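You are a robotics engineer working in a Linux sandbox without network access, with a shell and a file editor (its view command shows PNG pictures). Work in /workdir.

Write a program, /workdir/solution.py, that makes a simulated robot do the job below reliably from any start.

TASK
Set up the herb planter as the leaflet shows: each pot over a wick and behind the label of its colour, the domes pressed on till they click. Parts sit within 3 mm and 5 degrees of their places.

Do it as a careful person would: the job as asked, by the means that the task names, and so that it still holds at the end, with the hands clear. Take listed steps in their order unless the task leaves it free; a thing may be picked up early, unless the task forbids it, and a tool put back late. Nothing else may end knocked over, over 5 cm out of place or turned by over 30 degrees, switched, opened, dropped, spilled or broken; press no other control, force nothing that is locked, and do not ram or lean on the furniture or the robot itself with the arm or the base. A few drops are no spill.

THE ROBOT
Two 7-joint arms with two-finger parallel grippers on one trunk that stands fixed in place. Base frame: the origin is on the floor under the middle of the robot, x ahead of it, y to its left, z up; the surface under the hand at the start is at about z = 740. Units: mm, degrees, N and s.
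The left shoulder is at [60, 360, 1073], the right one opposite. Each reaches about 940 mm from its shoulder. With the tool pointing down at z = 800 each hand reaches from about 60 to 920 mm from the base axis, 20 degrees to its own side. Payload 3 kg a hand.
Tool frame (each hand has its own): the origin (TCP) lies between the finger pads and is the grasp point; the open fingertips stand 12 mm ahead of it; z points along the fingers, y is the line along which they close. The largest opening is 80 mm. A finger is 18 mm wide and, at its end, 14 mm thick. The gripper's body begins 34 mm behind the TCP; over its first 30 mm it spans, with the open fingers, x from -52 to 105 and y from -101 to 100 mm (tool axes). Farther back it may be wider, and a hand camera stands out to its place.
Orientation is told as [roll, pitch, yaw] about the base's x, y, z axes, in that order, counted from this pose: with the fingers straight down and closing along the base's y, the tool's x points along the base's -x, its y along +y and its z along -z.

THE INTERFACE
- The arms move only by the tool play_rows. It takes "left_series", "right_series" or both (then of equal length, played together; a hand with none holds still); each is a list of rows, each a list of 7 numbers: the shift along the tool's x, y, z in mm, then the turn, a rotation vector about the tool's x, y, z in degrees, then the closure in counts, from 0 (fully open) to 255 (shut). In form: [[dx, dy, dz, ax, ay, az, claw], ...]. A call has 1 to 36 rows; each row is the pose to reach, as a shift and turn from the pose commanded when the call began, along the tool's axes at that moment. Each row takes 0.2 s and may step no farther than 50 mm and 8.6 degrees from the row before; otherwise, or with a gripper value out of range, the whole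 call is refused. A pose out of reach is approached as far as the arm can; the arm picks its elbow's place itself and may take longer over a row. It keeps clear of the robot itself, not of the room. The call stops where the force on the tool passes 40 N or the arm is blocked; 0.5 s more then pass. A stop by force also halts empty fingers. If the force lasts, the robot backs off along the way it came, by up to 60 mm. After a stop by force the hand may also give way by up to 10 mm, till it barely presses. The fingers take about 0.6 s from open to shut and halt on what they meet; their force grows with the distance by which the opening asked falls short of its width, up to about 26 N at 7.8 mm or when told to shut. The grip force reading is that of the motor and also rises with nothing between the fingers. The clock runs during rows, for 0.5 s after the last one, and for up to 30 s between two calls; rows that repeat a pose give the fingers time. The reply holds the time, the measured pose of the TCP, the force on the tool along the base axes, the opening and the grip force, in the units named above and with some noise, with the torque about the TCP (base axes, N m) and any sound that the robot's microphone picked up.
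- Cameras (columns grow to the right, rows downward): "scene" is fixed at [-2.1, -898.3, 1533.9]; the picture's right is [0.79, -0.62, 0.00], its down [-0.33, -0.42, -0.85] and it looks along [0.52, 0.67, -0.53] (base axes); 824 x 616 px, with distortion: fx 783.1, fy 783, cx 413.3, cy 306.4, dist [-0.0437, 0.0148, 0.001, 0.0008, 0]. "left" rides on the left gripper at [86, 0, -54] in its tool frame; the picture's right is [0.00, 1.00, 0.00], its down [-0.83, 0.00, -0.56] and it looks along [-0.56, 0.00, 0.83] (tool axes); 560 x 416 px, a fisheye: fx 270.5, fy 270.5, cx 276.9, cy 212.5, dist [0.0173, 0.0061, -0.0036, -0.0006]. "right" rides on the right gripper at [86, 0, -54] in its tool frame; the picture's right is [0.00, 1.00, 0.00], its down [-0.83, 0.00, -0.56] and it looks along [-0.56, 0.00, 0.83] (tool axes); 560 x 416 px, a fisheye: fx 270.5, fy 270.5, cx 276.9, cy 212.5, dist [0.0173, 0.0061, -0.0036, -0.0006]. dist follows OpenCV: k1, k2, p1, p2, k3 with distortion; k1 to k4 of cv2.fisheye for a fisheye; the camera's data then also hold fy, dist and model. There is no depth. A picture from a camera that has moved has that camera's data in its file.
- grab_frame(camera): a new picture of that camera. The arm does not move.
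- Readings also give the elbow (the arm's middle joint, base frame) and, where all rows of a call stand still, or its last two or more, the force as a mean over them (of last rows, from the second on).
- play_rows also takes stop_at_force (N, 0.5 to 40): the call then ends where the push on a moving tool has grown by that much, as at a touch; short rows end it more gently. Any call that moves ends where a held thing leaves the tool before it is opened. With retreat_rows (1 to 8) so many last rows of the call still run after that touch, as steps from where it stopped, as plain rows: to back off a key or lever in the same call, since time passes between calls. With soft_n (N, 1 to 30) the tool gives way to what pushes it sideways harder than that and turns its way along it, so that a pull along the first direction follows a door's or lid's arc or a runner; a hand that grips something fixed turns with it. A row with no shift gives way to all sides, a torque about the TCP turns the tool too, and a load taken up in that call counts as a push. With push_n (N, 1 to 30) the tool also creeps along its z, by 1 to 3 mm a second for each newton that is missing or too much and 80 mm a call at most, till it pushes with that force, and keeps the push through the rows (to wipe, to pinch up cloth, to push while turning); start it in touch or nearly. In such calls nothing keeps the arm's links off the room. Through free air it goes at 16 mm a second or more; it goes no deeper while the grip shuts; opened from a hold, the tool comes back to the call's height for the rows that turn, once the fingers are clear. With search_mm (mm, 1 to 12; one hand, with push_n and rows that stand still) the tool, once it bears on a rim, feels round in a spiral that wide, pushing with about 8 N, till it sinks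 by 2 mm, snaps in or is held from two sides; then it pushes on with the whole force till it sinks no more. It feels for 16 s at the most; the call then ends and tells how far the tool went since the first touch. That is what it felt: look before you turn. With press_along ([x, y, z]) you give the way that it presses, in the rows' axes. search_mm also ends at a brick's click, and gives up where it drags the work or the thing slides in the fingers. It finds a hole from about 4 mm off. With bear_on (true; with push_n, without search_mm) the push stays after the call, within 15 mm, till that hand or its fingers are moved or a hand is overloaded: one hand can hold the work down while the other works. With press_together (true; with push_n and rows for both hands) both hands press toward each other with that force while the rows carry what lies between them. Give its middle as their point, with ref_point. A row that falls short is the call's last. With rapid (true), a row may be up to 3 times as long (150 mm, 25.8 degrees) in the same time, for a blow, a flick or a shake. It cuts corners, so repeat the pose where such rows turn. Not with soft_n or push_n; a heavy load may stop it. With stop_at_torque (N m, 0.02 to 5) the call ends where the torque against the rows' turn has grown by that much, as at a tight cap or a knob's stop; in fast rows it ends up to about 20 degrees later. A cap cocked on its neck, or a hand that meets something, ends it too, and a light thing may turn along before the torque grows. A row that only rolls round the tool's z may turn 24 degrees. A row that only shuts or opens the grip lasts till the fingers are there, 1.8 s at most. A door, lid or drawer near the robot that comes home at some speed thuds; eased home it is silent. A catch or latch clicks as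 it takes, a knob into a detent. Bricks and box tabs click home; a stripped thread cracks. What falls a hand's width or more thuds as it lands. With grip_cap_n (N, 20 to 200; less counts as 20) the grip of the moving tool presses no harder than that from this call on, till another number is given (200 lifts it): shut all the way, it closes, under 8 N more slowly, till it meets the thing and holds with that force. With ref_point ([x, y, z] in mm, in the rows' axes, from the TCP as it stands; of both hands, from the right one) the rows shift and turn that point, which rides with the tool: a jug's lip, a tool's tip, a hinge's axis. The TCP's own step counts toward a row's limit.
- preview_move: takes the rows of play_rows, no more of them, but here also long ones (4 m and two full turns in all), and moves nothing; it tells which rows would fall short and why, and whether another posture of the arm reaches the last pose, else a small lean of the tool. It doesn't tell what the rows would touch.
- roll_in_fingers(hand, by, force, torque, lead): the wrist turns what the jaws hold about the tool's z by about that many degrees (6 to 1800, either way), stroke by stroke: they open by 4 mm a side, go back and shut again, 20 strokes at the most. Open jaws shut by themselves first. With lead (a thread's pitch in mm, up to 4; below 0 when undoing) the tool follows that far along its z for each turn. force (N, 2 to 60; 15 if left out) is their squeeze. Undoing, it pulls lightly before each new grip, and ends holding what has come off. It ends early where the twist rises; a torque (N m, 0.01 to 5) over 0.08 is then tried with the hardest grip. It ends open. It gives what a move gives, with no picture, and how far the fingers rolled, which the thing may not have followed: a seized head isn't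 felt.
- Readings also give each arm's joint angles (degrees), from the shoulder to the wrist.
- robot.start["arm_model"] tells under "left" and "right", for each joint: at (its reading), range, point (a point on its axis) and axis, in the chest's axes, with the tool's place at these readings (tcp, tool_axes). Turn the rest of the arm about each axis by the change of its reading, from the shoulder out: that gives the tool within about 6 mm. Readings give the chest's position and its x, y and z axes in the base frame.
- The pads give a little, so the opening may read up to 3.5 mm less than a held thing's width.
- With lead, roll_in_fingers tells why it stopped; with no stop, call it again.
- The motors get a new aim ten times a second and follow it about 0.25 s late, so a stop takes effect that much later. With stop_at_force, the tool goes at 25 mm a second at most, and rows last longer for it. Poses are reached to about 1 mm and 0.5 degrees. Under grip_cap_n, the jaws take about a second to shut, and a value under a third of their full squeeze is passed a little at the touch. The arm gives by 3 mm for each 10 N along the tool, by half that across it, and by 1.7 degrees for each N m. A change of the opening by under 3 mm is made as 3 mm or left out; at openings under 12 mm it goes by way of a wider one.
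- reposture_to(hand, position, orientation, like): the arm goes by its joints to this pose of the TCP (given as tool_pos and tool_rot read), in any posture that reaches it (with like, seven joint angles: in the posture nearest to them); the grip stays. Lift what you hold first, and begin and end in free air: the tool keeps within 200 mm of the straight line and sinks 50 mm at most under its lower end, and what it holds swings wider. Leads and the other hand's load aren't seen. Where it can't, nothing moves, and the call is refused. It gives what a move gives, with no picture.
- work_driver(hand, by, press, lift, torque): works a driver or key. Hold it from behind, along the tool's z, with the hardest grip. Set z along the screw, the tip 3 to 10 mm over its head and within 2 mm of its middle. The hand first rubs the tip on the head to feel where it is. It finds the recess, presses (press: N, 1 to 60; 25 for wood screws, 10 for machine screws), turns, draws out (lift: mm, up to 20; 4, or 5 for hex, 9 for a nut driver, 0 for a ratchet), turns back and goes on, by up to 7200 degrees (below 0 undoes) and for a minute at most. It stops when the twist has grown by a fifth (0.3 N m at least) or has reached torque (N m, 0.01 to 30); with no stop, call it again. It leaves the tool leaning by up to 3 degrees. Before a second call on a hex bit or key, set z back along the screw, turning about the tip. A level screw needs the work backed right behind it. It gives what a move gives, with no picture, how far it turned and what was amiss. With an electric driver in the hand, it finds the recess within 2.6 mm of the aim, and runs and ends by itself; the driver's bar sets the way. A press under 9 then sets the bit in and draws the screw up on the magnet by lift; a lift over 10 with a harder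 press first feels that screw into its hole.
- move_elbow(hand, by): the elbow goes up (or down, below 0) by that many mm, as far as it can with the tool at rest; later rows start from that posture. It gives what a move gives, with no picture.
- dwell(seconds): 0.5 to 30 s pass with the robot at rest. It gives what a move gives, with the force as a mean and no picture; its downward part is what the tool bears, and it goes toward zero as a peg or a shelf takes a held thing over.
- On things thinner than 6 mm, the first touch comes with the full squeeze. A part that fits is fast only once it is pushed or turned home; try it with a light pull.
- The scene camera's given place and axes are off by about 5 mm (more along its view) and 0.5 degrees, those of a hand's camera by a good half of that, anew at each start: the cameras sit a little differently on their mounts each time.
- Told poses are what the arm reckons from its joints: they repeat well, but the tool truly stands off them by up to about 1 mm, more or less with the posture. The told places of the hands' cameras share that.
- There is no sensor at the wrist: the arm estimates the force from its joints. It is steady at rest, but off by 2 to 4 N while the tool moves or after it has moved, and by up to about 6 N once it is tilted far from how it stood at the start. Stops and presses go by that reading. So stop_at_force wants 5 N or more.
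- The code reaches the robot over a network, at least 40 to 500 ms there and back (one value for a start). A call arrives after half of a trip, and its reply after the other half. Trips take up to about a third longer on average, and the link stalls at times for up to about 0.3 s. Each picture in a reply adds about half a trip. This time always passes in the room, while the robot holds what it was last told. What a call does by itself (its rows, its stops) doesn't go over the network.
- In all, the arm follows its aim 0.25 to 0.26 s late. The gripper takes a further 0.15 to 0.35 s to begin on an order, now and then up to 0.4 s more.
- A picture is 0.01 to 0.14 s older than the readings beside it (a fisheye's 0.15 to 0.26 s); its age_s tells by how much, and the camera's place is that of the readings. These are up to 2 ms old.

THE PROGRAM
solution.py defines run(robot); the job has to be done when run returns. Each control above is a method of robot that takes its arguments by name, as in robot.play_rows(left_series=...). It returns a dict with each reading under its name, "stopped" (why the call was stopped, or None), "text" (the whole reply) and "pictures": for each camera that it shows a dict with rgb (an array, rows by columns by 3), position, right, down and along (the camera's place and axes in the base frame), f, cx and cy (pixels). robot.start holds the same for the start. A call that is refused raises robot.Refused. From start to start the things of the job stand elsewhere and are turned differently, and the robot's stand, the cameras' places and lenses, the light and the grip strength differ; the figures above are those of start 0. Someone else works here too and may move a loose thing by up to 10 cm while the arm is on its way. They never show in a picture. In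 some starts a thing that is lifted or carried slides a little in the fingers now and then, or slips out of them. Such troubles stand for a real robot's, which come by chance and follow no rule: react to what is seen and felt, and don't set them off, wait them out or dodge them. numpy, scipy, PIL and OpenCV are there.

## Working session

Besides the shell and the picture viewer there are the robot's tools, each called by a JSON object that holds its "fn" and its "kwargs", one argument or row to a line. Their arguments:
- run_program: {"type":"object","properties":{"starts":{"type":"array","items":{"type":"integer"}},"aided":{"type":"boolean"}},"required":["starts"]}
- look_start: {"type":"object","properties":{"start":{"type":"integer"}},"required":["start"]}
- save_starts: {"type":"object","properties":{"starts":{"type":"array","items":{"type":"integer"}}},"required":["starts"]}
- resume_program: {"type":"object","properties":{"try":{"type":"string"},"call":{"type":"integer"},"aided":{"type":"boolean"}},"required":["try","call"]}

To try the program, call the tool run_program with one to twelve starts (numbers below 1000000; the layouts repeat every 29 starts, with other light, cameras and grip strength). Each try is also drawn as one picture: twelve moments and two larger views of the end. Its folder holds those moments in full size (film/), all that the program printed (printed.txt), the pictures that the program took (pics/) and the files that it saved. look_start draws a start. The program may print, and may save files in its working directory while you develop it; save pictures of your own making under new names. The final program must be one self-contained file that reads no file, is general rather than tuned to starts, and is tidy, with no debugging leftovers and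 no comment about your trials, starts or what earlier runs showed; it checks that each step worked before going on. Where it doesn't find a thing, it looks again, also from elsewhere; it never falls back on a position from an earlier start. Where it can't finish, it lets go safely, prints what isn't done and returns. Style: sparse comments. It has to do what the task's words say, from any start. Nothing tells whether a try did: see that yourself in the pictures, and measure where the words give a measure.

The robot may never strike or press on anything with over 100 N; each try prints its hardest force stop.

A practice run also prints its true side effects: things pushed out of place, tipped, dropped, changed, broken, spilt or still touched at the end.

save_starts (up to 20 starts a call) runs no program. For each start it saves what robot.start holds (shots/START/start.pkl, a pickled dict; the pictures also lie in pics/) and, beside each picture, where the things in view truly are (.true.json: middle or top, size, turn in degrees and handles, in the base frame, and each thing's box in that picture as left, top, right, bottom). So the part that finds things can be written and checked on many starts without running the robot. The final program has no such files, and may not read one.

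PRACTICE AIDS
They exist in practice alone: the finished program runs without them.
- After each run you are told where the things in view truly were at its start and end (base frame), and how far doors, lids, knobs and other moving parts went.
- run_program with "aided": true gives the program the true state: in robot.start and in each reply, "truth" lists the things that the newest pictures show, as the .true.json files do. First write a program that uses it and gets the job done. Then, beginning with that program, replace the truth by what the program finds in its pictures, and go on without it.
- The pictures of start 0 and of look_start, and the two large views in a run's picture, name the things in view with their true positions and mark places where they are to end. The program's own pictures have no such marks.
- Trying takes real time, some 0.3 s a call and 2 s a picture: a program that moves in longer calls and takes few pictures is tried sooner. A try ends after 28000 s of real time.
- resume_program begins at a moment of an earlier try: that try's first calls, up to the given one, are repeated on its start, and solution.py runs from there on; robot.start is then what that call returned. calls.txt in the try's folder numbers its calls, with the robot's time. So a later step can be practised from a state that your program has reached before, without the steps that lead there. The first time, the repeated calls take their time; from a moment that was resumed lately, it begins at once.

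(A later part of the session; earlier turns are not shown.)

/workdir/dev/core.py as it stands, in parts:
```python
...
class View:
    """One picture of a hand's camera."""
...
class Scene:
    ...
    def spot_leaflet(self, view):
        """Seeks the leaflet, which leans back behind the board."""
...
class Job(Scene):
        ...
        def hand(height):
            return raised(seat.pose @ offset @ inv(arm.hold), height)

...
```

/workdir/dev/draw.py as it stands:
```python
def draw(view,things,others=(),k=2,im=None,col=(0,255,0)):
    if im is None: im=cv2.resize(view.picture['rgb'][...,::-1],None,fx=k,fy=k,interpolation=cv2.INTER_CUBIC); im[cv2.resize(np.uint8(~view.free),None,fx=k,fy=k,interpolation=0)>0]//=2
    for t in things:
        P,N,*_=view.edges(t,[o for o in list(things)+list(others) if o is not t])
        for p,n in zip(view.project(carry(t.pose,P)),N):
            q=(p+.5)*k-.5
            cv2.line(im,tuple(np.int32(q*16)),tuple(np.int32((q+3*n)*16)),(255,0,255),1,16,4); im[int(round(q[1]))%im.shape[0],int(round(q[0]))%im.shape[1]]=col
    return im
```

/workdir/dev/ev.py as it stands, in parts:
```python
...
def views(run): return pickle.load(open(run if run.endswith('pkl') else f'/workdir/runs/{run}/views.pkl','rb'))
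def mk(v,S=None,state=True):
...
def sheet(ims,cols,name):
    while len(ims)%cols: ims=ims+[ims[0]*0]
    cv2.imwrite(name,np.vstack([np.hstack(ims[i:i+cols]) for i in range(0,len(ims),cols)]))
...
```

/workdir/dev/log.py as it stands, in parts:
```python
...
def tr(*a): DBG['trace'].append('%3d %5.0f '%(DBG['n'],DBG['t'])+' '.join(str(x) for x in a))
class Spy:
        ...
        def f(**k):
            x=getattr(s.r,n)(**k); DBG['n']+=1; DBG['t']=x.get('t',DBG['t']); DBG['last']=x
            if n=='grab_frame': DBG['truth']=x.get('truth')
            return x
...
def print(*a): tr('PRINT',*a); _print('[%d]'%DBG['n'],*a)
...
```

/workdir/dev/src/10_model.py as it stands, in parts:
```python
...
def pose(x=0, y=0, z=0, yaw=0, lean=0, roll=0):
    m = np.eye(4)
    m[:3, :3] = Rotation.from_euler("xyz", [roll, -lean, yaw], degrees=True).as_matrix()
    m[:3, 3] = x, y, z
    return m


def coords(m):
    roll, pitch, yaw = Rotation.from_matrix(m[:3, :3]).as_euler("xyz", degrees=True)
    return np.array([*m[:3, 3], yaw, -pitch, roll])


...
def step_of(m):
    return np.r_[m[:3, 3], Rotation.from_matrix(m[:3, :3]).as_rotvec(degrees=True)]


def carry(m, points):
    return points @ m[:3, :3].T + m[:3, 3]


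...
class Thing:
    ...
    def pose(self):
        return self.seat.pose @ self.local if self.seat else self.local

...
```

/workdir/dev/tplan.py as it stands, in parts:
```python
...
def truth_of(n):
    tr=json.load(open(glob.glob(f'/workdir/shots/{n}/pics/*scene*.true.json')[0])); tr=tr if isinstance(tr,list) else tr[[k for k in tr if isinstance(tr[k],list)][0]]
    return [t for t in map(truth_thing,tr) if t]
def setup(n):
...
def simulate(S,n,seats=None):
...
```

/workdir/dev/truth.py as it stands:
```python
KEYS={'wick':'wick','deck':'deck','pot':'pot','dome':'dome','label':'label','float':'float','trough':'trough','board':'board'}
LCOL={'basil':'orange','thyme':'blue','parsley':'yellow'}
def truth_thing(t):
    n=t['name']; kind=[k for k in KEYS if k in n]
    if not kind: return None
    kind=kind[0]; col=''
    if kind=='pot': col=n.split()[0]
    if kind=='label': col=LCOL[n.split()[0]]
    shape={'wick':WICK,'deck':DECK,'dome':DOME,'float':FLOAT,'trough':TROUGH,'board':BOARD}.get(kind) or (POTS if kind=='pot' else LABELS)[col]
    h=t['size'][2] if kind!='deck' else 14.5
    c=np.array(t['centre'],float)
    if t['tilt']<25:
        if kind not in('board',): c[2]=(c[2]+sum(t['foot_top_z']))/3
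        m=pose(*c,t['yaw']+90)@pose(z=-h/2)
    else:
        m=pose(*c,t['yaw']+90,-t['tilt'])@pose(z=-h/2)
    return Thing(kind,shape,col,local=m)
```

```bash
cd /workdir; cat > dev/tr.sh <<'EOF'
#!/bin/bash
# tr.sh run from to : compact trace by call number
awk -v a=$2 -v b=$3 '$1>=a && $1<=b' /workdir/runs/$1/trace.txt | sed -E 's/ q \[[^]]*\]//; s/ +/ /g; s/\[ /[/g; s/stopped in row [0-9]+ \([a-z]+ hand\): //' | cut -c1-170
EOF
chmod +x dev/tr.sh; dev/tr.sh 009_start34 25 66 | grep -v "let_go\|travel\|park"
```

```text
 25 53 LOOK 10 pick<pick left
 25 53 confirm wick True 0.79 moved [3. 0.8 0. ] at [678.5 333.2 749.8 -0.3 0.2 -0.2] err [3.4 -0.8 -1. ] wick
 26 54 l pick 4 [678.5 333.2 816.8 9.7 -0. 0. ] miss [0.7 0. -0.6] gap 29.9 F [-2.6 0.6 -1.3] OK 
 27 56 l pick 5 [678.5 333.2 796.8 9.7 -0. 0. ] miss [-0.3 0.2 -0.3] gap 29.9 F [-0.9 1.3 -0.6] OK 
 28 57 l pick 3 [678.5 333.2 796.8 9.7 -0. 0. ] miss [-0.3 0.2 -0.4] gap 9.9 F [-0.9 1.2 -0.3] OK 
 29 60 l pick 11 [678.5 333.2 862.8 9.7 -0. 0. ] miss [-0.2 -0.5 -0.2] gap 9.9 F [0.2 0.9 -2. ] OK 
 30 60 LOOK 11 inspect_load<pick left
 30 60 check_hold wick None 0.80 moved [0.9 0.4 0.4] at [679.5 333.2 816.4 -0.3 0.6 0.2] err [4.2 -0.9 -0.8] 
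 32 65 LOOK 12 inspect_load<put left
 32 65 check_hold wick None 0.71 moved [-0.3 0.6 0.4] at [654.8 -49.6 809.6 -30.3 -0.2 0.1] err [2.9 -1.6 -0.6] 
 32 65 sight_seat trough True 0.59 moved [2. -0.8 0. ] at [642.6 3.8 750.7 -0.3 0.1 -0.1] err [2.5 -1.2 -0.3] 
 33 67 l put 4 [656.4 -51.5 829.7 -20.3 -0.2 -0.3] miss [-0.2 0.2 1.1] gap 9.9 F [-0.5 1.8 -1.1] OK 
 34 67 LOOK 13 inspect_load<put left
 34 67 check_hold wick None 0.79 moved [-0.4 -0.3 0.1] at [656.7 -51.3 785. -30.3 0. -0.1] err [2.7 -2.3 -0.1] 
 34 67 sight_seat trough True 0.61 moved [0.5 -0.4 0. ] at [643. 3.4 750.7 -0.3 0.1 -0.1] err [3. -1.6 -0.3] 
 35 68 l put 2 [657.1 -51.7 824.6 -20.3 0. -0.2] miss [-0.1 -0.2 0. ] gap 9.9 F [-0.4 1.8 -1.3] OK 
 36 71 l press 10 [657.1 -51.7 798.6 -20.3 0. -0.2] miss [0.4 -0.6 3.8] gap 9.9 F [-0.5 0.7 0.4] STOP the force on the tool changed 
 37 72 l press 2 [657.1 -51.7 802.4 -20.3 0. -0.2] miss [0.5 -0.7 0. ] gap 9.9 F [-0.4 0.6 0.3] OK 
 37 72 PRESS wick wick of the yellow row True short -0.2
 40 75 LOOK 14 fill<insist left
 40 75 confirm wick True 0.82 moved [-0.8 -0.1 0. ] at [656.9 -51.8 756.8 -30.3 0. -0.1] err [1.9 -1.8 -0. ] wick of the yellow row
 40 75 PICK wick left cost 2.7 [675.3 271.4 750. -0.3 -0.1 0. ] grip [0. 0. 47. 0. -0. 0.]
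 42 81 LOOK 15 pick<pick left
 42 81 confirm wick True 0.63 moved [2.3 -1. 0. ] at [677.7 270.4 750. -0.3 -0.2 -0.1] err [2.7 -1.6 -0.8] wick
 42 81 confirm blue pot True 0.77 moved [-1. -2.6 0. ] at [582.2 221.9 750.7 0. -0. 0.1] err [2.2 -3.1 -0.3] 
 43 83 l pick 4 [677.7 270.4 817. -0.3 -0. 0. ] miss [0.8 -0.5 -0.5] gap 29.9 F [-0.4 1.6 0.1] OK 
 44 84 l pick 5 [677.7 270.4 797. -0.3 -0. 0. ] miss [0.1 0.1 0.3] gap 29.9 F [-0.3 1.3 -0.6] OK 
 45 86 l pick 3 [677.7 270.4 797. -0.3 -0. 0. ] miss [0. 0.1 0.3] gap 9.9 F [-0.8 1.3 -0.2] OK 
 46 88 l pick 11 [677.7 270.4 863. -0.3 -0. 0. ] miss [-0.7 0.3 -0.3] gap 9.9 F [0.1 1.8 -2.3] OK 
 47 88 LOOK 16 inspect_load<pick left
 47 88 check_hold wick None 0.60 moved [-0.1 -0. -0.2] at [676.9 270.7 815.1 0. 0.2 -0. ] err [1.8 -1.3 -1.7] 
 49 93 LOOK 17 inspect_load<put left
 49 93 check_hold wick None 0.73 moved [0.3 0.5 -0. ] at [658.1 23.8 807.6 -20.4 0.5 0.1] err [1.8 -1.1 -1.5] 
 49 93 sight_seat trough True 0.72 moved [-1.1 0.3 -0. ] at [642. 3.7 750.7 -0.3 0.1 -0.1] err [1.9 -1.2 -0.3] 
 50 94 l put 4 [657.3 23.2 831.2 -20.3 -0.4 -0.3] miss [0.1 0.5 0.5] gap 9.9 F [-0.5 1.5 -1.1] OK 
 51 94 LOOK 18 inspect_load<put left
 51 94 check_hold wick None 0.80 moved [1.8 -0.7 -0.1] at [659.1 23.5 784.1 -20.4 2.1 -0. ] err [3.2 -2.1 -1.5] 
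 51 94 sight_seat trough True 0.53 moved [1.3 -0.6 0. ] at [643.2 3.1 750.7 -0.3 0.1 -0.1] err [3.2 -1.8 -0.3] 
 52 96 l put 2 [658.2 22.7 826.3 -20.4 -2.4 -0.2] miss [-0.5 -0.4 -0.2] gap 9.9 F [-0.3 2.1 -1.5] OK 
 53 98 l press 10 [658.2 22.7 800.3 -20.4 -2.4 -0.2] miss [0.5 -0.4 2.8] gap 9.9 F [-1.4 2.3 3.8] OK 
 54 99 l press 2 [658.2 22.7 803.1 -20.4 -2.4 -0.2] miss [0.4 -0.4 0. ] gap 9.9 F [-0.1 1.4 -0.5] OK 
 54 99 PRESS wick wick of the blue row True short -1.2
 57 102 LOOK 19 fill<insist left
 57 102 confirm wick True 0.85 moved [-1.1 0.3 0. ] at [657.3 23.4 756.6 -20.3 -0. 0.1] err [2.3 -1.7 -0.2] wick of the blue row
 57 102 PICK wick left cost 2.9 [674.9 206.2 750.1 -0.3 0.2 -0. ] grip [0. 0. 47. -10. -5. 0.]
 59 106 LOOK 20 pick<pick left
 59 106 confirm wick True 0.94 moved [3.3 2.6 0. ] at [678.2 208.8 750.2 -0.3 0.2 0.3] err [3.1 -1.4 -0.7] wick
 59 106 confirm blue pot True 0.69 moved [-0.7 0.7 0. ] at [581.5 222.6 750.7 0. -0. 0.1] err [1.5 -2.4 -0.3] 
 60 108 l pick 4 [678.2 208.8 817.2 -10.3 -5. -0. ] miss [0.2 -0.2 -0.3] gap 29.9 F [-0.1 1.3 -0.7] OK 
 61 110 l pick 5 [678.2 208.8 797.2 -10.3 -5. -0. ] miss [0. -0.4 0.2] gap 29.9 F [-0.5 1. -1.5] OK 
 62 112 l pick 3 [678.2 208.8 797.2 -10.3 -5. -0. ] miss [-0.1 -0.5 0.2] gap 9.9 F [-0.7 0.8 -1.8] OK 
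 63 114 l pick 11 [678.2 208.8 863.2 -10.3 -5. -0. ] miss [-0.4 0.8 0. ] gap 9.9 F [-0.5 1. -0.7] OK 
 64 114 LOOK 21 inspect_load<pick left
 64 114 check_hold wick None 0.74 moved [0.7 0. 0.2] at [678.4 209.6 816.1 -0.3 0.6 -0.1] err [3.1 -1.3 -0.7] 
 66 118 LOOK 22 inspect_load<put left
 66 118 check_hold wick None 0.63 moved [-0.3 0.5 0. ] at [658.6 98.2 807.6 -10.1 -0.2 -0.1] err [2.7 -1.8 -0.5] 
 66 118 sight_seat trough True 0.60 moved [-1.2 0.8 0. ] at [642.1 3.9 750.7 -0.3 0.1 -0.1] err [2. -1. -0.3] 
```

```bash
cd /workdir/dev; cat > x.py <<'EOF'
from ev import *
V=views('009_start34'); ims=[]
for i in range(4):
    v=dict(V[i]); v['lens']=V[9]['lens']; v['balance']=V[9]['balance']; v['state']=V[4]['state']; S,view=mk(v)
    ims.append(draw(view,[S.trough,S.deck],k=2)[:720,100:1020])
sheet(ims,2,'/tmp/a.png'); print(step_of(V[9]['lens']),step_of(V[8]['lens']))
EOF
python3 x.py
```

```text
[-3.4 -1.   1.9 -0.1  0.6 -0.7] [-0.1 -0.2  3.7 -0.1  0.1 -0.1]
```

View /tmp/a.png

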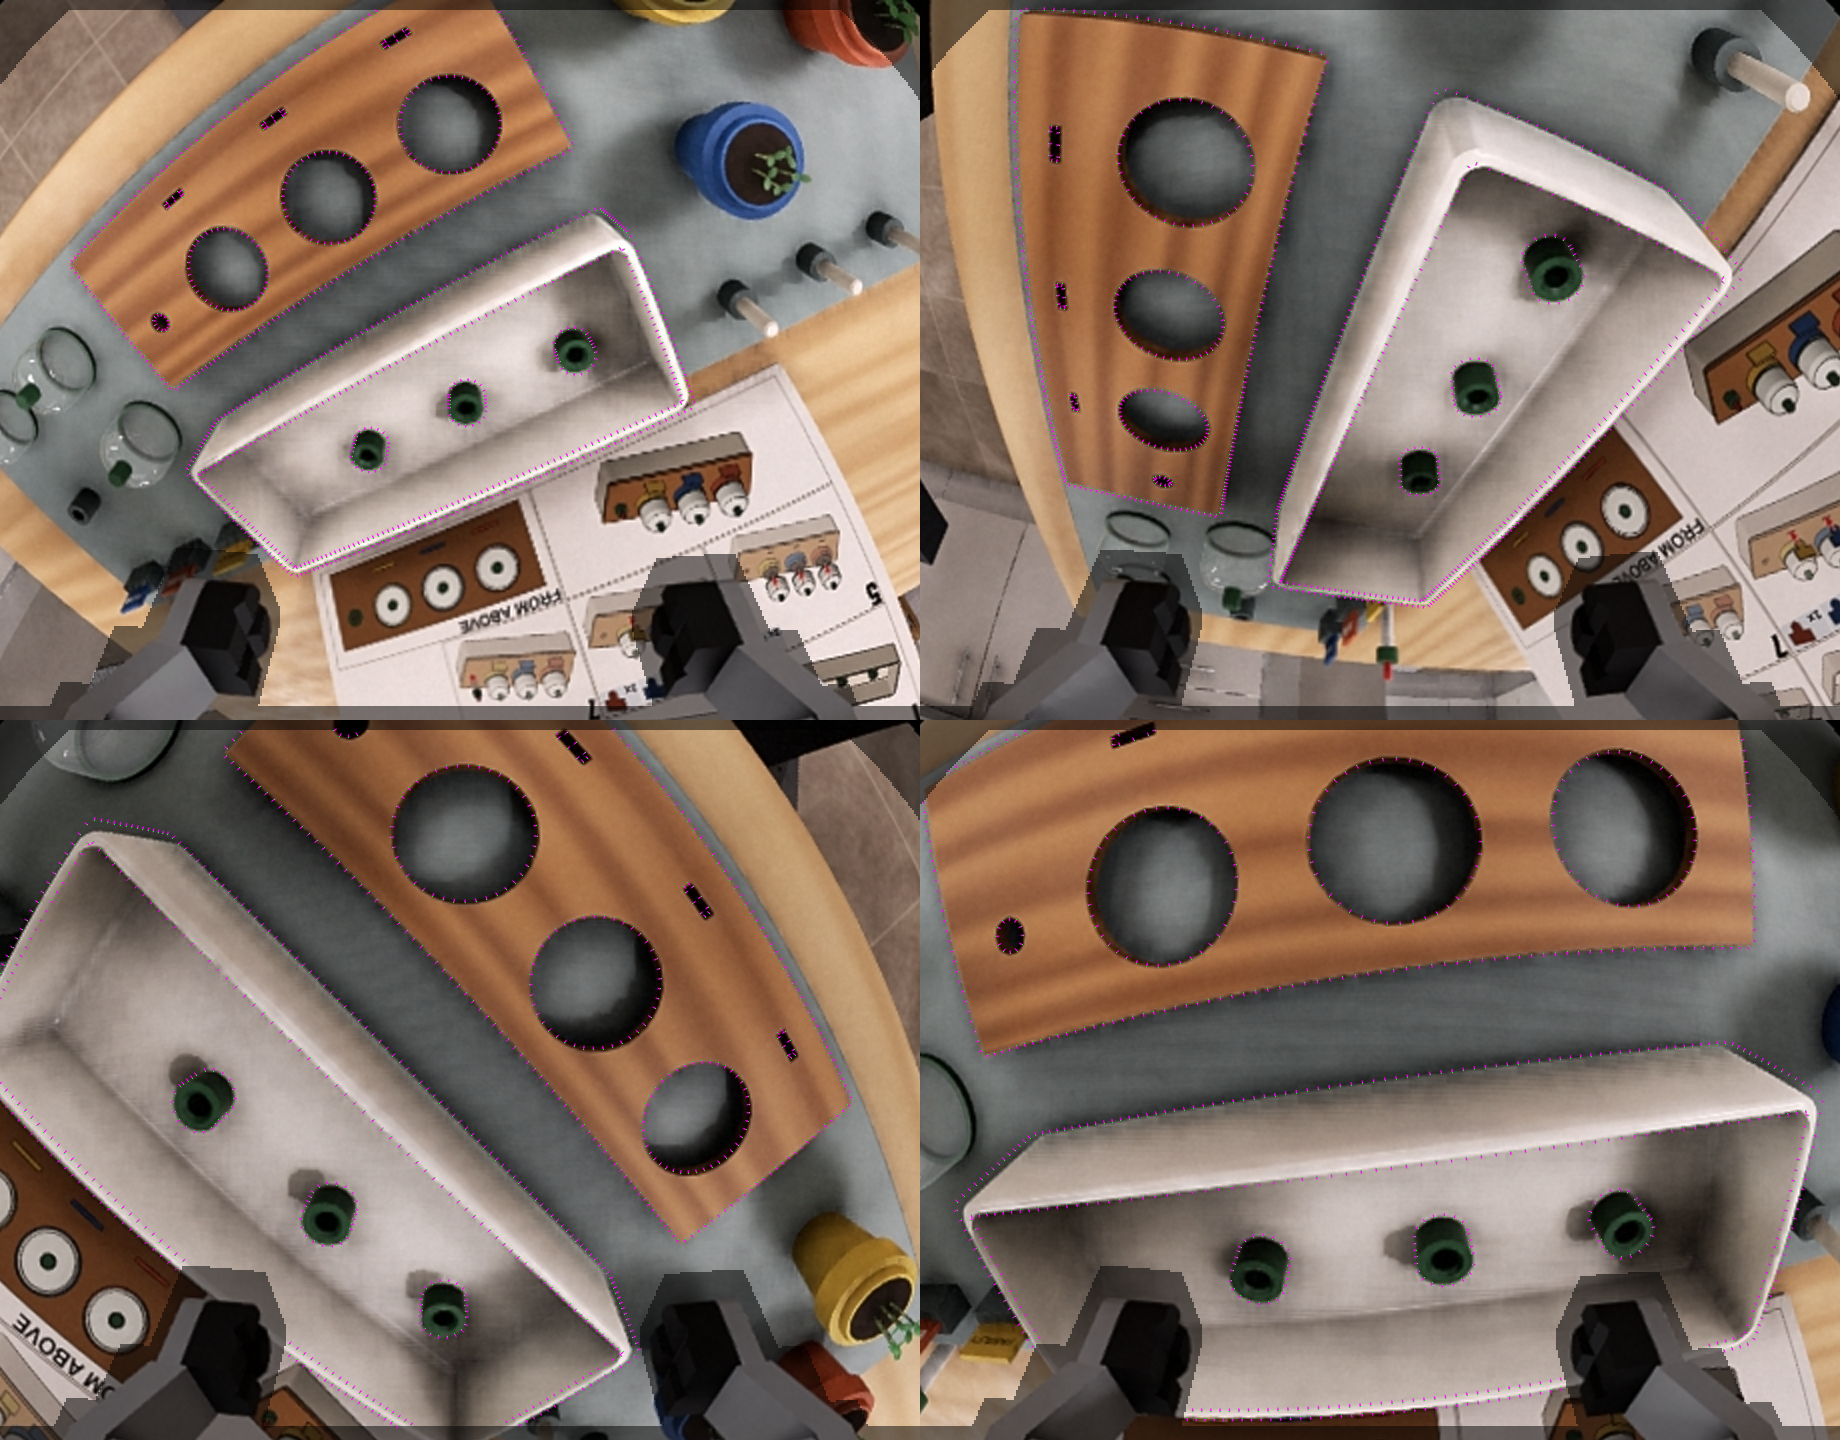

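```bash
cd /workdir/dev; cat > x.py <<'EOF'
from ev import *
V=views('009_start34'); ims=[]
for i in (25,27,28,29):
    v=dict(V[i]); v['state']=V[i+1]['state'] if i in(28,29) else v['state']; S,view=mk(v)
    if view.arm.load: S.deck.pose=view.hand@V[i+1]['hold']
    ims.append(draw(view,[S.trough,S.deck],k=2)[:760,0:1120][::1,::1])
sheet([cv2.resize(i,None,fx=.85,fy=.85,interpolation=cv2.INTER_AREA) for i in ims],2,'/tmp/a.png')
EOF
python3 x.py; cd ..;  dev/tr.sh 009_start39 20 95 | grep -v "let_go\|travel\|park\| pick \| put \| press \|LOOK\|spot .*False"
```

```text
 20 44 spot wick True 0.85 moved None at [823.2 261. 748.3 0.2 0.1 -0.1] err [-1.9 1. -2.6] wick
 20 44 spot wick True 0.85 moved None at [823.3 324.1 748.1 0.2 0.1 -0.2] err [-1.8 2.1 -2.7] wick
 20 44 spot wick True 0.61 moved None at [822.5 384.1 747.9 0.2 0.3 -0.1] err [-2.6 0.1 -2.9] wick
 20 44 spot dome True 0.84 moved None at [640.8 -176. 748.7 0. 0.1 -0.1] err [0.8 -2. -2.1] 
 20 44 spot dome True 0.86 moved None at [748.5 -179.4 748.7 0. 0. -0. ] err [0.5 -1.4 -2.1] 
 20 44 spot dome True 0.79 moved None at [616.5 -282.5 748.7 -0. 0.1 0. ] err [1.5 -1.5 -2.1] 
 20 44 spot orange label True 0.77 moved None at [824.6 -217.9 752.5 0.2 0.2 -0.1] err [-0.4 -0.9 -1.5] label
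 20 44 spot blue label True 0.85 moved None at [825.4 -289.9 752.7 0.3 0.1 -0.2] err [0.3 -0.8 -1.3] label
 20 44 spot yellow label True 0.86 moved None at [824.7 -146.2 752.3 0.7 0.2 -0.2] err [-0.4 -1.1 -1.7] label
 20 44 spot float True 0.91 moved None at [785.8 -292.9 748.7 -0. -0. -0. ] err [0.8 -0.9 -2.3] 
 23 52 spot orange pot True 0.80 moved None at [681. 374. 748.7 -0. -0. -0. ] err [1. -1. -2.3] 
 23 52 spot blue pot True 0.88 moved None at [731.3 273.6 748.7 -0. -0.1 -0. ] err [1.4 -1.4 -2.3] 
 23 52 spot yellow pot True 0.87 moved None at [631. 278.7 748.7 -0. -0. -0. ] err [1. -1.3 -2.3] 
 23 52 PICK wick left cost 5.3 [822.5 384.1 747.9 0.2 0.3 -0.1] grip [0. 0. 47. -20. 20. 0.]
 25 56 confirm wick False 0.47 moved [0. -0. -0.] at [822.5 384.1 747.9 0.2 0.3 -0.1] err [-2.6 0.1 -2.9] wick
 25 56 spot wick True 0.57 moved [5.5 -1.6 0. ] at [828. 382.5 747.9 0.2 0.1 -0. ] err [3. -1.5 -2.9] wick
 26 58 l recover 2 [822.5 384.3 878.7 -19.9 19.9 0.1] miss [-0.2 -0.2 -0.4] gap 29.9 F [0.2 2.4 0.1] OK 
 26 58 PRINT Trying again: the wick has moved
 26 58 PICK wick left cost 5.3 [828. 382.5 747.9 0.2 0.1 -0. ] grip [0. 0. 47. -20. 20. 0.]
 28 61 confirm wick True 0.62 moved [0.5 -0.2 0. ] at [828.5 382.3 748. 0.2 0. -0. ] err [3.5 -1.6 -2.9] wick
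 28 61 confirm blue pot True 0.71 moved [0.5 -1.4 0. ] at [731.8 272.1 748.8 0. -0.1 0.1] err [1.9 -2.9 -2.2] 
 33 70 check_hold wick None 0.93 moved [1. -0.3 0. ] at [829.4 381.5 813.8 0.2 1. -0. ] err [3.9 -1.5 -3.4] 
 35 75 check_hold wick None 0.74 moved [0.3 0. -0. ] at [806.2 0.7 830.5 0.1 0.4 -0.3] err [4. -1.1 -3.3] 
 35 75 sight_seat trough True 0.70 moved [1. -1.5 0. ] at [791.7 53.7 748.7 0.2 0.1 -0.2] err [1.7 -1.2 -2.3] 
 37 77 check_hold wick None 0.67 moved [-0.4 0.3 -0. ] at [806. -0.9 782.7 0.1 -0.2 0.3] err [4. -1.1 -3.5] 
 37 77 sight_seat trough True 0.58 moved [0.8 -0.3 0. ] at [792.6 53.4 748.7 0.2 0.1 -0.1] err [2.5 -1.5 -2.3] 
 40 82 PRESS wick wick of the yellow row True short -1.4
 43 87 confirm wick True 0.70 moved [-2.4 -0.3 0. ] at [805.3 -1.8 754.9 0.2 -0. -0.2] err [2.3 -0.8 -1.9] wick of the yellow row
 43 87 PICK wick left cost 3.8 [823.3 324.1 748.1 0.2 0.1 -0.2] grip [0. 0. 47. 0. 15. 0.]
 45 91 confirm wick True 0.64 moved [2.6 -2.8 0. ] at [825.8 321.2 748.1 0.2 -0.1 -0.2] err [0.9 -0.6 -2.7] wick
 50 100 check_hold wick None 0.95 moved [-0.2 -0.6 2.9] at [825.4 320.9 817.1 0.3 0.1 0.2] err [0.4 -0.2 -0.1] 
 52 104 check_hold wick None 0.76 moved [0.1 0.7 0.1] at [807.6 73.6 825.6 -19.7 0.2 -0.2] err [0.6 -0.3 0.1] 
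 52 104 sight_seat trough True 0.68 moved [-1.2 0. -0. ] at [791.3 53.4 748.7 0.2 0.1 -0.1] err [2.2 -1.5 -2.3] 
 54 107 check_hold wick None 0.75 moved [-0.2 -0.1 -0. ] at [806.1 73.4 781.5 -19.7 0.1 -0.3] err [0. -0.4 -0.3] 
 54 107 sight_seat trough True 0.62 moved [0.4 -0.3 0. ] at [791.7 53.1 748.7 0.2 0.1 -0.1] err [2.7 -1.8 -2.3] 
 57 111 PRESS wick wick of the blue row False short 16.4
 59 113 check_hold wick None 0.82 moved [0.1 -0.3 -0.1] at [806.9 73. 781.8 -19.7 0.6 0.1] err [0.7 0. -0.1] 
 59 113 sight_seat trough True 0.72 moved [0.3 0. -0. ] at [792. 53.1 748.7 0.2 0.1 -0.1] err [3. -0.8 -2.3] 
 62 117 PRESS wick wick of the blue row False short 16.5
 64 118 check_hold wick None 0.77 moved [-0.1 0.3 0.3] at [806.8 73.3 781.2 -19.6 -0.3 -0.1] err [-0.1 -0.7 0. ] 
 64 118 sight_seat trough True 0.66 moved [0.3 -0. 0. ] at [792.3 53.1 748.7 0.2 0.1 -0.1] err [2.3 -0.8 -2.3] 
 67 123 PRESS wick wick of the blue row False short 18.0
 69 124 check_hold wick None 0.78 moved [-0.5 -0.3 -0.1] at [805.5 72.7 781.1 -19.7 -0.1 -0.2] err [0.6 -0.3 -0.4] 
 69 124 sight_seat trough True 0.68 moved [-0.1 -0.1 -0. ] at [792.2 53. 748.7 0.2 0.1 -0.1] err [2.2 -0.9 -2.3] 
 72 129 PRESS wick wick of the blue row False short 15.2
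 74 130 check_hold wick None 0.78 moved [-0.3 -0.1 -0.5] at [807. 73.4 781.4 -20.2 0.5 -0.1] err [-0.3 -0.5 -0.4] 
 74 130 sight_seat trough True 0.67 moved [-0.2 -0.2 -0. ] at [792. 52.8 748.7 0.2 0.1 -0.1] err [1.9 -1.1 -2.3] 
 77 134 PRESS wick wick of the blue row False short 16.3
 79 136 check_hold wick None 0.80 moved [0.3 0.2 0.3] at [807.5 73.3 782.3 -19.8 0.3 0.1] err [0.3 -0.7 -0.5] 
 79 136 sight_seat trough True 0.58 moved [1.5 -0.2 0. ] at [793.5 52.6 748.7 0.2 0.1 -0.1] err [2.4 -1.3 -2.3] 
 82 140 PRESS wick wick of the blue row False short 16.7
 84 142 check_hold wick None 0.74 moved [0.2 0. 0.3] at [808.3 72.8 782. -19.8 0.1 -0.3] err [0.3 -0. -0.2] 
 84 142 sight_seat trough True 0.67 moved [0.5 -0.1 0. ] at [794. 52.5 748.7 0.2 0.1 -0.1] err [2.9 -1.4 -2.3] 
 87 146 PRESS wick wick of the blue row False short 18.6
 89 147 check_hold wick None 0.79 moved [-0.2 0.2 -0.3] at [807.6 73.5 781. -20.1 0.3 0. ] err [0.5 -0.5 -0.2] 
 89 147 sight_seat trough True 0.68 moved [-0.2 0.2 -0. ] at [793.8 52.7 748.7 0.2 0.1 -0.1] err [2.7 -1.2 -2.3] 
 92 153 PRESS wick wick of the blue row True short 1.9
 95 156 confirm wick True 0.58 moved [-2.1 0.4 0. ] at [806.6 73.1 754.7 -19.8 -0. -0.2] err [-0.3 -0.8 -2.1] wick of the blue row
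 95 156 PICK wick left cost 3.6 [823.2 261. 748.3 0.2 0.1 -0.1] grip [0. 0. 47. -40. 10. -0.]
```

View /tmp/a.png

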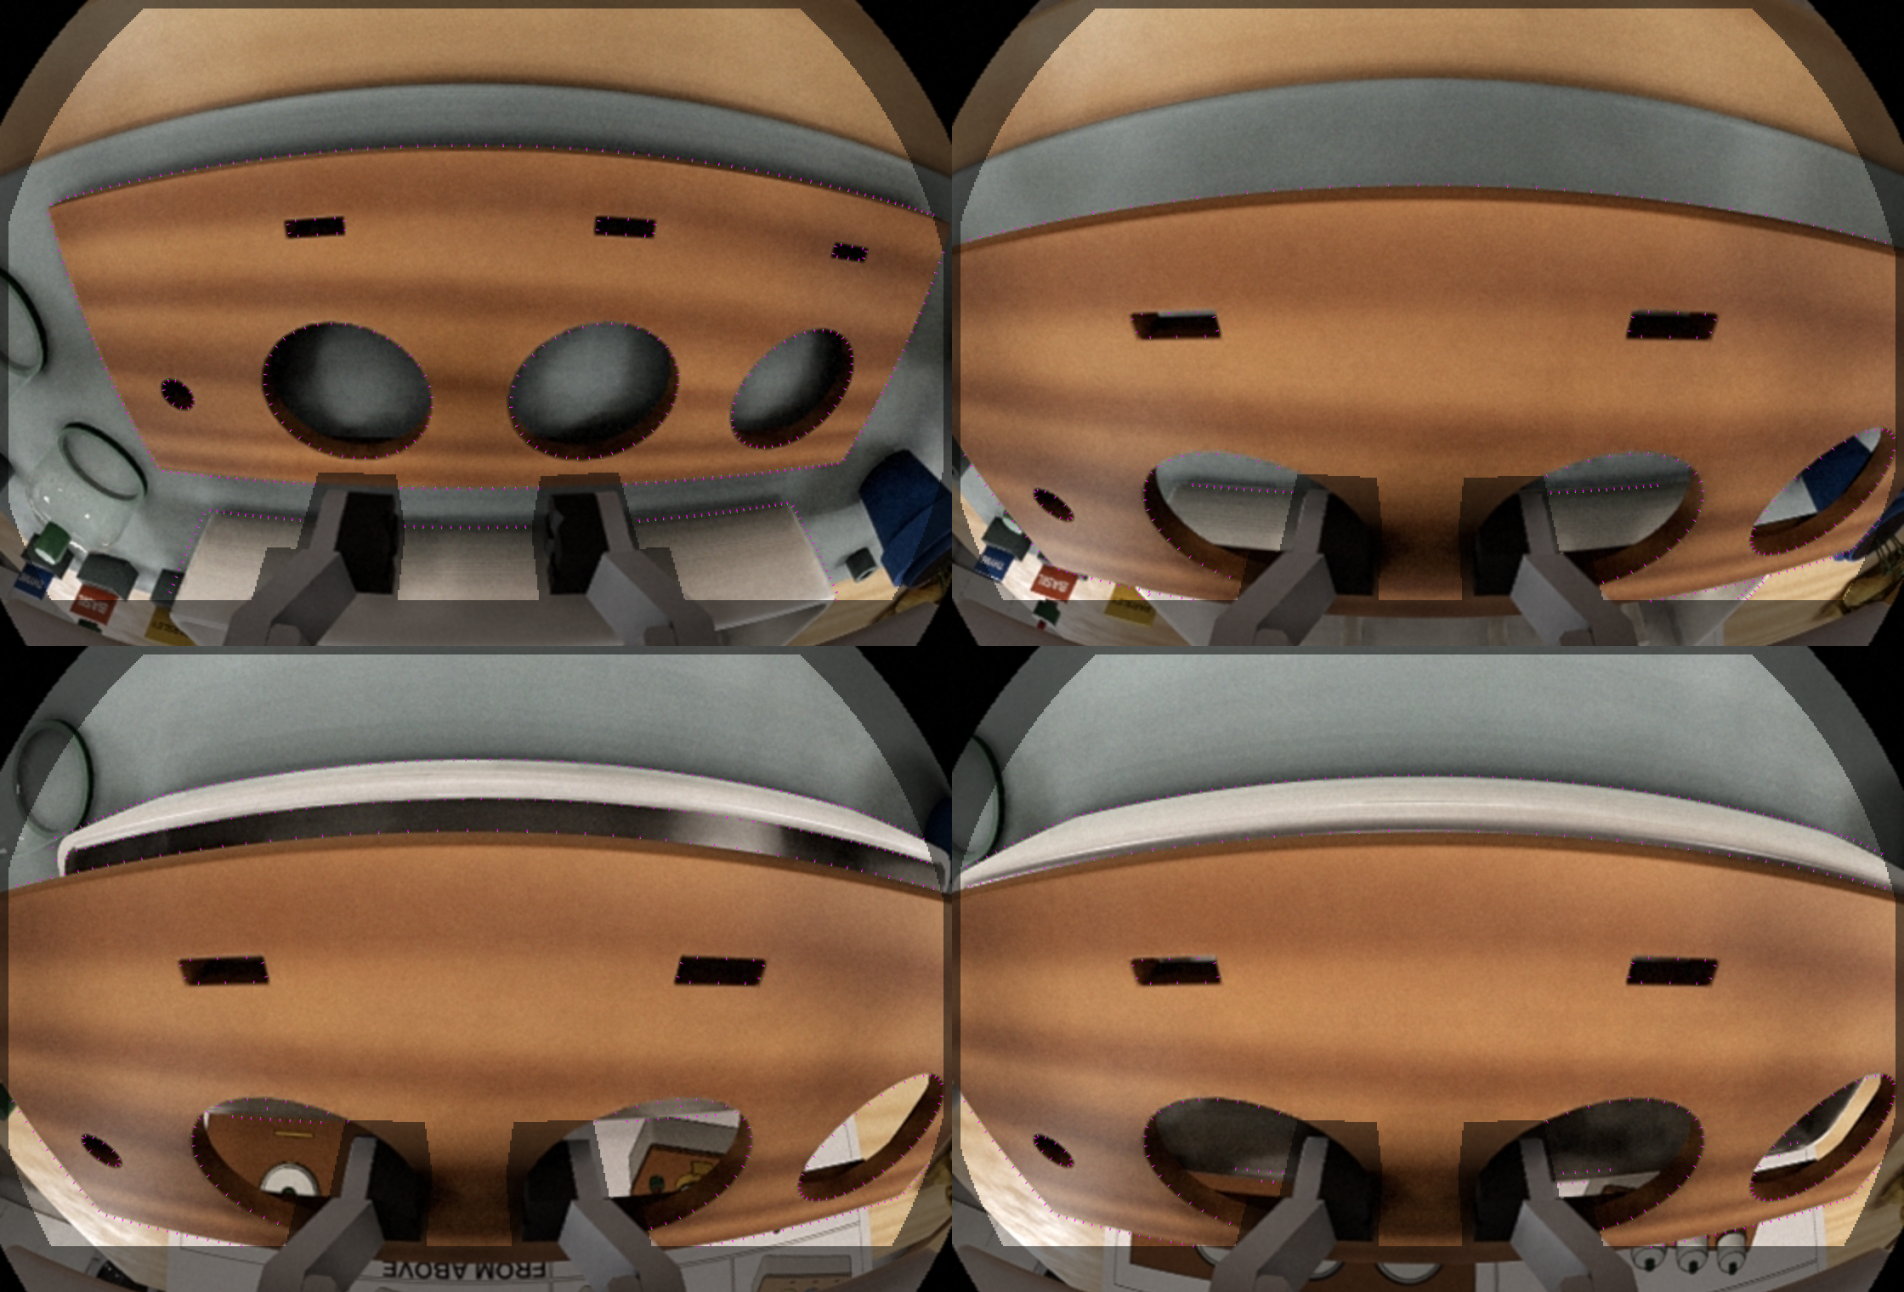

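{"fn": "save_starts", "kwargs": {
  "starts": [101,257,1003,4242,7777,12345,31415,99991,123456,271828,500001,654321,777777,888888,999999,35,64,93]
}}

```text
shots/101: start.pkl, pics/000_scene.true.json, pics/000_right.true.json, pics/000_left.true.json
shots/257: start.pkl, pics/000_scene.true.json, pics/000_right.true.json, pics/000_left.true.json
shots/1003: start.pkl, pics/000_scene.true.json, pics/000_right.true.json, pics/000_left.true.json
shots/4242: start.pkl, pics/000_scene.true.json, pics/000_right.true.json, pics/000_left.true.json
shots/7777: start.pkl, pics/000_scene.true.json, pics/000_right.true.json, pics/000_left.true.json
shots/12345: start.pkl, pics/000_scene.true.json, pics/000_right.true.json, pics/000_left.true.json
shots/31415: start.pkl, pics/000_scene.true.json, pics/000_right.true.json, pics/000_left.true.json
shots/99991: start.pkl, pics/000_scene.true.json, pics/000_right.true.json, pics/000_left.true.json
shots/123456: start.pkl, pics/000_scene.true.json, pics/000_right.true.json, pics/000_left.true.json
shots/271828: start.pkl, pics/000_scene.true.json, pics/000_right.true.json, pics/000_left.true.json
shots/500001: start.pkl, pics/000_scene.true.json, pics/000_right.true.json, pics/000_left.true.json
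shots/654321: start.pkl, pics/000_scene.true.json, pics/000_right.true.json, pics/000_left.true.json
shots/777777: start.pkl, pics/000_scene.true.json, pics/000_right.true.json, pics/000_left.true.json
shots/888888: start.pkl, pics/000_scene.true.json, pics/000_right.true.json, pics/000_left.true.json
shots/999999: start.pkl, pics/000_scene.true.json, pics/000_right.true.json, pics/000_left.true.json
shots/35: start.pkl, pics/000_scene.true.json, pics/000_right.true.json, pics/000_left.true.json
shots/64: start.pkl, pics/000_scene.true.json, pics/000_right.true.json, pics/000_left.true.json
shots/93: start.pkl, pics/000_scene.true.json, pics/000_right.true.json, pics/000_left.true.json
```

```bash
cd /workdir/dev; cat > x.py <<'EOF'
from tplan import *
for n in (6,2,19,25,28):
    S=setup(n); f=S.parts[-1]
    print(n,'T',S.board.pose[:2,3],'float',coords(inv(S.board.pose)@f.pose),'mid',carry(inv(S.board.pose),f.middle),'axis',f.pose[:3,2].round(2).tolist())
EOF
python3 x.py
```

```text
6 T [640. -45.] float [  81.4 -213.7   -5.3   -6.   -84.    -0. ] mid [ 122. -218.   -1.] axis [0.99, -0.1, 0.1]
2 T [790. -45.] float [-159.7 -472.3   -5.3  136.   -84.     0. ] mid [-189. -444.   -1.] axis [-0.72, 0.69, 0.1]
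19 T [640. -45.] float [  80.5 -295.    -5.3    7.   -84.    -0. ] mid [ 121. -290.   -1.] axis [0.99, 0.12, 0.1]
25 T [640.  55.] float [-156.4 -482.6   -5.3   95.   -84.    -0. ] mid [-160. -442.   -1.] axis [-0.09, 0.99, 0.1]
28 T [690. -45.] float [-186.4 -401.4   -5.3  -95.   -84.     0. ] mid [-190. -442.   -1.] axis [-0.09, -0.99, 0.1]
```

```bash
cd /workdir/dev; cat > x.py <<'EOF'
from tplan import *
for d in sorted(map(int,[p.split('/')[-1] for p in glob.glob('/workdir/shots/*')])):
    if d<29: continue
    a,b=truth_of(d),truth_of(d%29)
    g=lambda L,k:[t for t in L if t.kind==k]
    f=g(a,'float'); f0=g(b,'float')
    r=pickle.load(open(f'/workdir/shots/{d}/start.pkl','rb')); r0=pickle.load(open(f'/workdir/shots/{d%29}/start.pkl','rb'))
    print(d,d%29,g(a,'trough')[0].pose[:3,3],g(b,'trough')[0].pose[:3,3],[t.middle for t in f],[t.middle for t in f0],r['left_tool_pos'],r0['left_tool_pos'],r['chest position'])
EOF
python3 x.py; ls ../runs/007_start6/
```

```text
35 6 [640. -45. 751.] [640. -45. 751.] [array([ 762., -262.,  750.])] [array([ 762., -263.,  750.])] [521.0, 163.5, 1104.1] [502.3, 196.3, 1033.4] [0.1, 0.0, 1072.9]
64 6 [640. -45. 751.] [640. -45. 751.] [array([ 762., -263.,  750.])] [array([ 762., -263.,  750.])] [547.2, 186.5, 1035.4] [502.3, 196.3, 1033.4] [0.1, -0.0, 1073.1]
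93 6 [640. -45. 751.] [640. -45. 751.] [array([ 762., -263.,  750.])] [array([ 762., -263.,  750.])] [588.7, 143.5, 1006.4] [502.3, 196.3, 1033.4] [0.2, 0.1, 1073.0]
101 14 [590.  55. 751.] [590.  55. 751.] [array([ 596., -274.,  792.])] [array([ 596., -274.,  792.])] [613.5, 327.6, 1063.6] [589.9, 284.5, 1098.0] [0.0, 0.1, 1072.9]
257 25 [640.  55. 751.] [640.  55. 751.] [array([ 480., -387.,  750.])] [array([ 480., -387.,  750.])] [593.7, 365.0, 1022.6] [494.4, 242.3, 1039.6] [0.1, -0.0, 1072.9]
1003 17 [590.   5. 751.] [590.   5. 751.] [array([ 658., -322.,  792.])] [array([ 658., -322.,  792.])] [492.4, 260.2, 1008.9] [558.7, 271.5, 1047.0] [0.1, -0.1, 1072.9]
4242 8 [740.   5. 751.] [740.   5. 751.] [array([ 513., -228.,  781.])] [array([ 513., -228.,  781.])] [641.7, 246.8, 1072.6] [558.5, 246.7, 1039.1] [0.1, -0.1, 1073.0]
7777 5 [640.   5. 751.] [640.   5. 751.] [array([ 726., -311.,  781.])] [array([ 726., -311.,  781.])] [596.1, 235.9, 1062.4] [485.9, 199.3, 1040.8] [-0.1, -0.0, 1072.9]
12345 20 [740. -45. 751.] [740. -45. 751.] [array([ 643., -389.,  792.])] [array([ 643., -389.,  792.])] [468.7, 215.5, 1004.2] [556.1, 200.9, 1038.4] [0.1, 0.0, 1072.9]
31415 8 [740.   5. 751.] [740.   5. 751.] [array([ 513., -228.,  781.])] [array([ 513., -228.,  781.])] [614.7, 251.8, 1044.3] [558.5, 246.7, 1039.1] [-0.2, -0.0, 1072.9]
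99991 28 [690. -45. 751.] [690. -45. 751.] [array([ 500., -487.,  750.])] [array([ 500., -487.,  750.])] [579.5, 195.8, 1080.4] [598.0, 247.8, 1109.1] [0.2, 0.0, 1072.9]
123456 3 [690.   5. 751.] [690.   5. 751.] [array([ 617., -272.,  792.])] [array([ 617., -272.,  792.])] [472.6, 229.0, 1072.8] [558.6, 225.8, 1065.6] [-0.2, 0.0, 1073.2]
271828 11 [590. -95. 751.] [590. -95. 751.] [array([ 397., -474.,  792.])] [array([ 397., -474.,  792.])] [591.9, 178.9, 1098.1] [510.9, 167.4, 1027.2] [0.0, 0.1, 1073.1]
500001 12 [740. -95. 751.] [740. -95. 751.] [array([ 643., -381.,  792.])] [array([ 643., -381.,  792.])] [668.4, 130.2, 1028.3] [656.6, 143.6, 1024.2] [0.0, -0.3, 1073.0]
654321 23 [690.   5. 751.] [690.   5. 751.] [array([ 541., -392.,  792.])] [array([ 541., -392.,  792.])] [492.5, 185.9, 1010.8] [534.4, 262.6, 1079.7] [-0.1, -0.0, 1072.9]
777777 26 [640. -45. 751.] [640. -45. 751.] [array([ 618., -352.,  792.])] [array([ 618., -352.,  792.])] [651.8, 154.1, 1017.4] [630.0, 148.3, 1050.2] [-0.0, 0.0, 1073.1]
888888 9 [690. 105. 751.] [690. 105. 751.] [array([ 550., -290.,  792.])] [array([ 550., -290.,  792.])] [515.3, 369.1, 1093.1] [318.7, 690.8, 1005.1] [-0.1, 0.1, 1072.9]
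999999 21 [740. -95. 751.] [740. -95. 751.] [array([ 734., -313.,  792.])] [array([ 734., -313.,  792.])] [478.1, 81.5, 1053.2] [627.8, 147.0, 1043.4] [0.1, 0.1, 1073.0]
calls.txt
film
film.png
pics
printed.txt
solution.py
trace.txt
views.pkl
```

{"fn": "look_start", "kwargs": {
  "start": 6
}}

```text
t: 0.0
left_tool_pos: [502.3, 196.3, 1033.4]
left_tool_rot: [0.0, 0.0, -0.1]
left_ft_force: [0.0, 0.0, 0.0]
left_ft_torque: [0.0, 0.0, 0.0]
left_opening: 80.0
left_gripper_force: 0.0
left_joint angles: [14.2, -10.4, 5.9, 136.3, 1.3, 54.1, 19.2]
left_elbow: [81.0, 346.0, 1398.9]
right_tool_pos: [617.0, -328.2, 1101.4]
right_tool_rot: [0.0, 0.0, 0.0]
right_ft_force: [0.0, 0.0, 0.0]
right_ft_torque: [0.0, 0.0, 0.0]
right_opening: 80.0
right_gripper_force: 0.0
right_joint angles: [3.2, 0.6, 0.1, 113.3, 0.0, 66.2, 3.3]
right_elbow: [144.9, -355.1, 1388.1]
chest position: [-0.2, -0.0, 1073.0]
chest axes: [[1.0, -0.0004, 0.0], [0.0004, 1.0, 0.0], [0.0, 0.0, 1.0]]
pictures: runs/011_start6/pics/000_scene.png, runs/011_start6/pics/000_right.png, runs/011_start6/pics/000_left.png
```

View /workdir/runs/011_start6/pics/000_right.png

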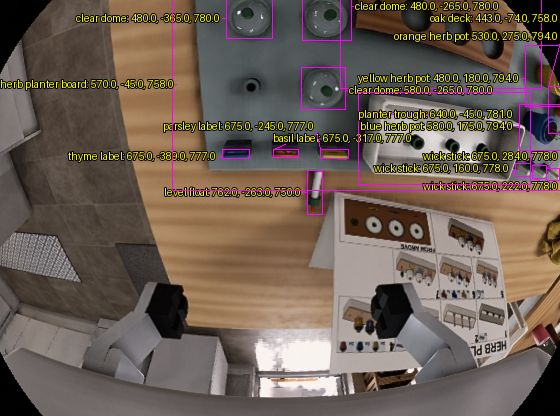

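```bash
cd /workdir/dev; cat > x.py <<'EOF'
from tplan import *
from ev import _r
for n in (6,19):
    S=setup(n); 
    out=[]
    for a in (0,1):
        S.leaflet.pose=S.board.pose@pose(105,0,-11,lean=-27)
        v=View(S.robot.start['pictures'][S.arms[a].name],S.arms[a]); ok=S.spot_leaflet(v); print(ok,coords(inv(S.board.pose)@S.leaflet.pose))
    if n==6: S.leaflet.pose=S.board.pose@pose(162,22,-11,-9.5,-26)
    simulate(S,n)
EOF
python3 x.py
```

```text
True [163.1  18.1 -11.  -10.6 -28.1  -0.2]
True [161.5  23.2 -11.  -10.2 -27.9  -0.2]
6 33s worst 20 deck r cost 15 lean -0; yellow label r cost 15 lean 15; float via [-121.0, -29.0, 6.0, 135.0, -84.0] r c18; float r cost 18 lean 80; float r cost 20 lean -55
True [172.7 -23.  -11.   -8.6 -28.5  -0.3]
True [176.1  -9.8 -11.   -9.1 -26.2   0.1]
19 33s worst 20 deck r cost 15 lean -0; yellow label r cost 15 lean 15; float via [-121.0, -29.0, 6.0, 135.0, -84.0] r c13; float r cost 13 lean 85; float r cost 20 lean -55
```

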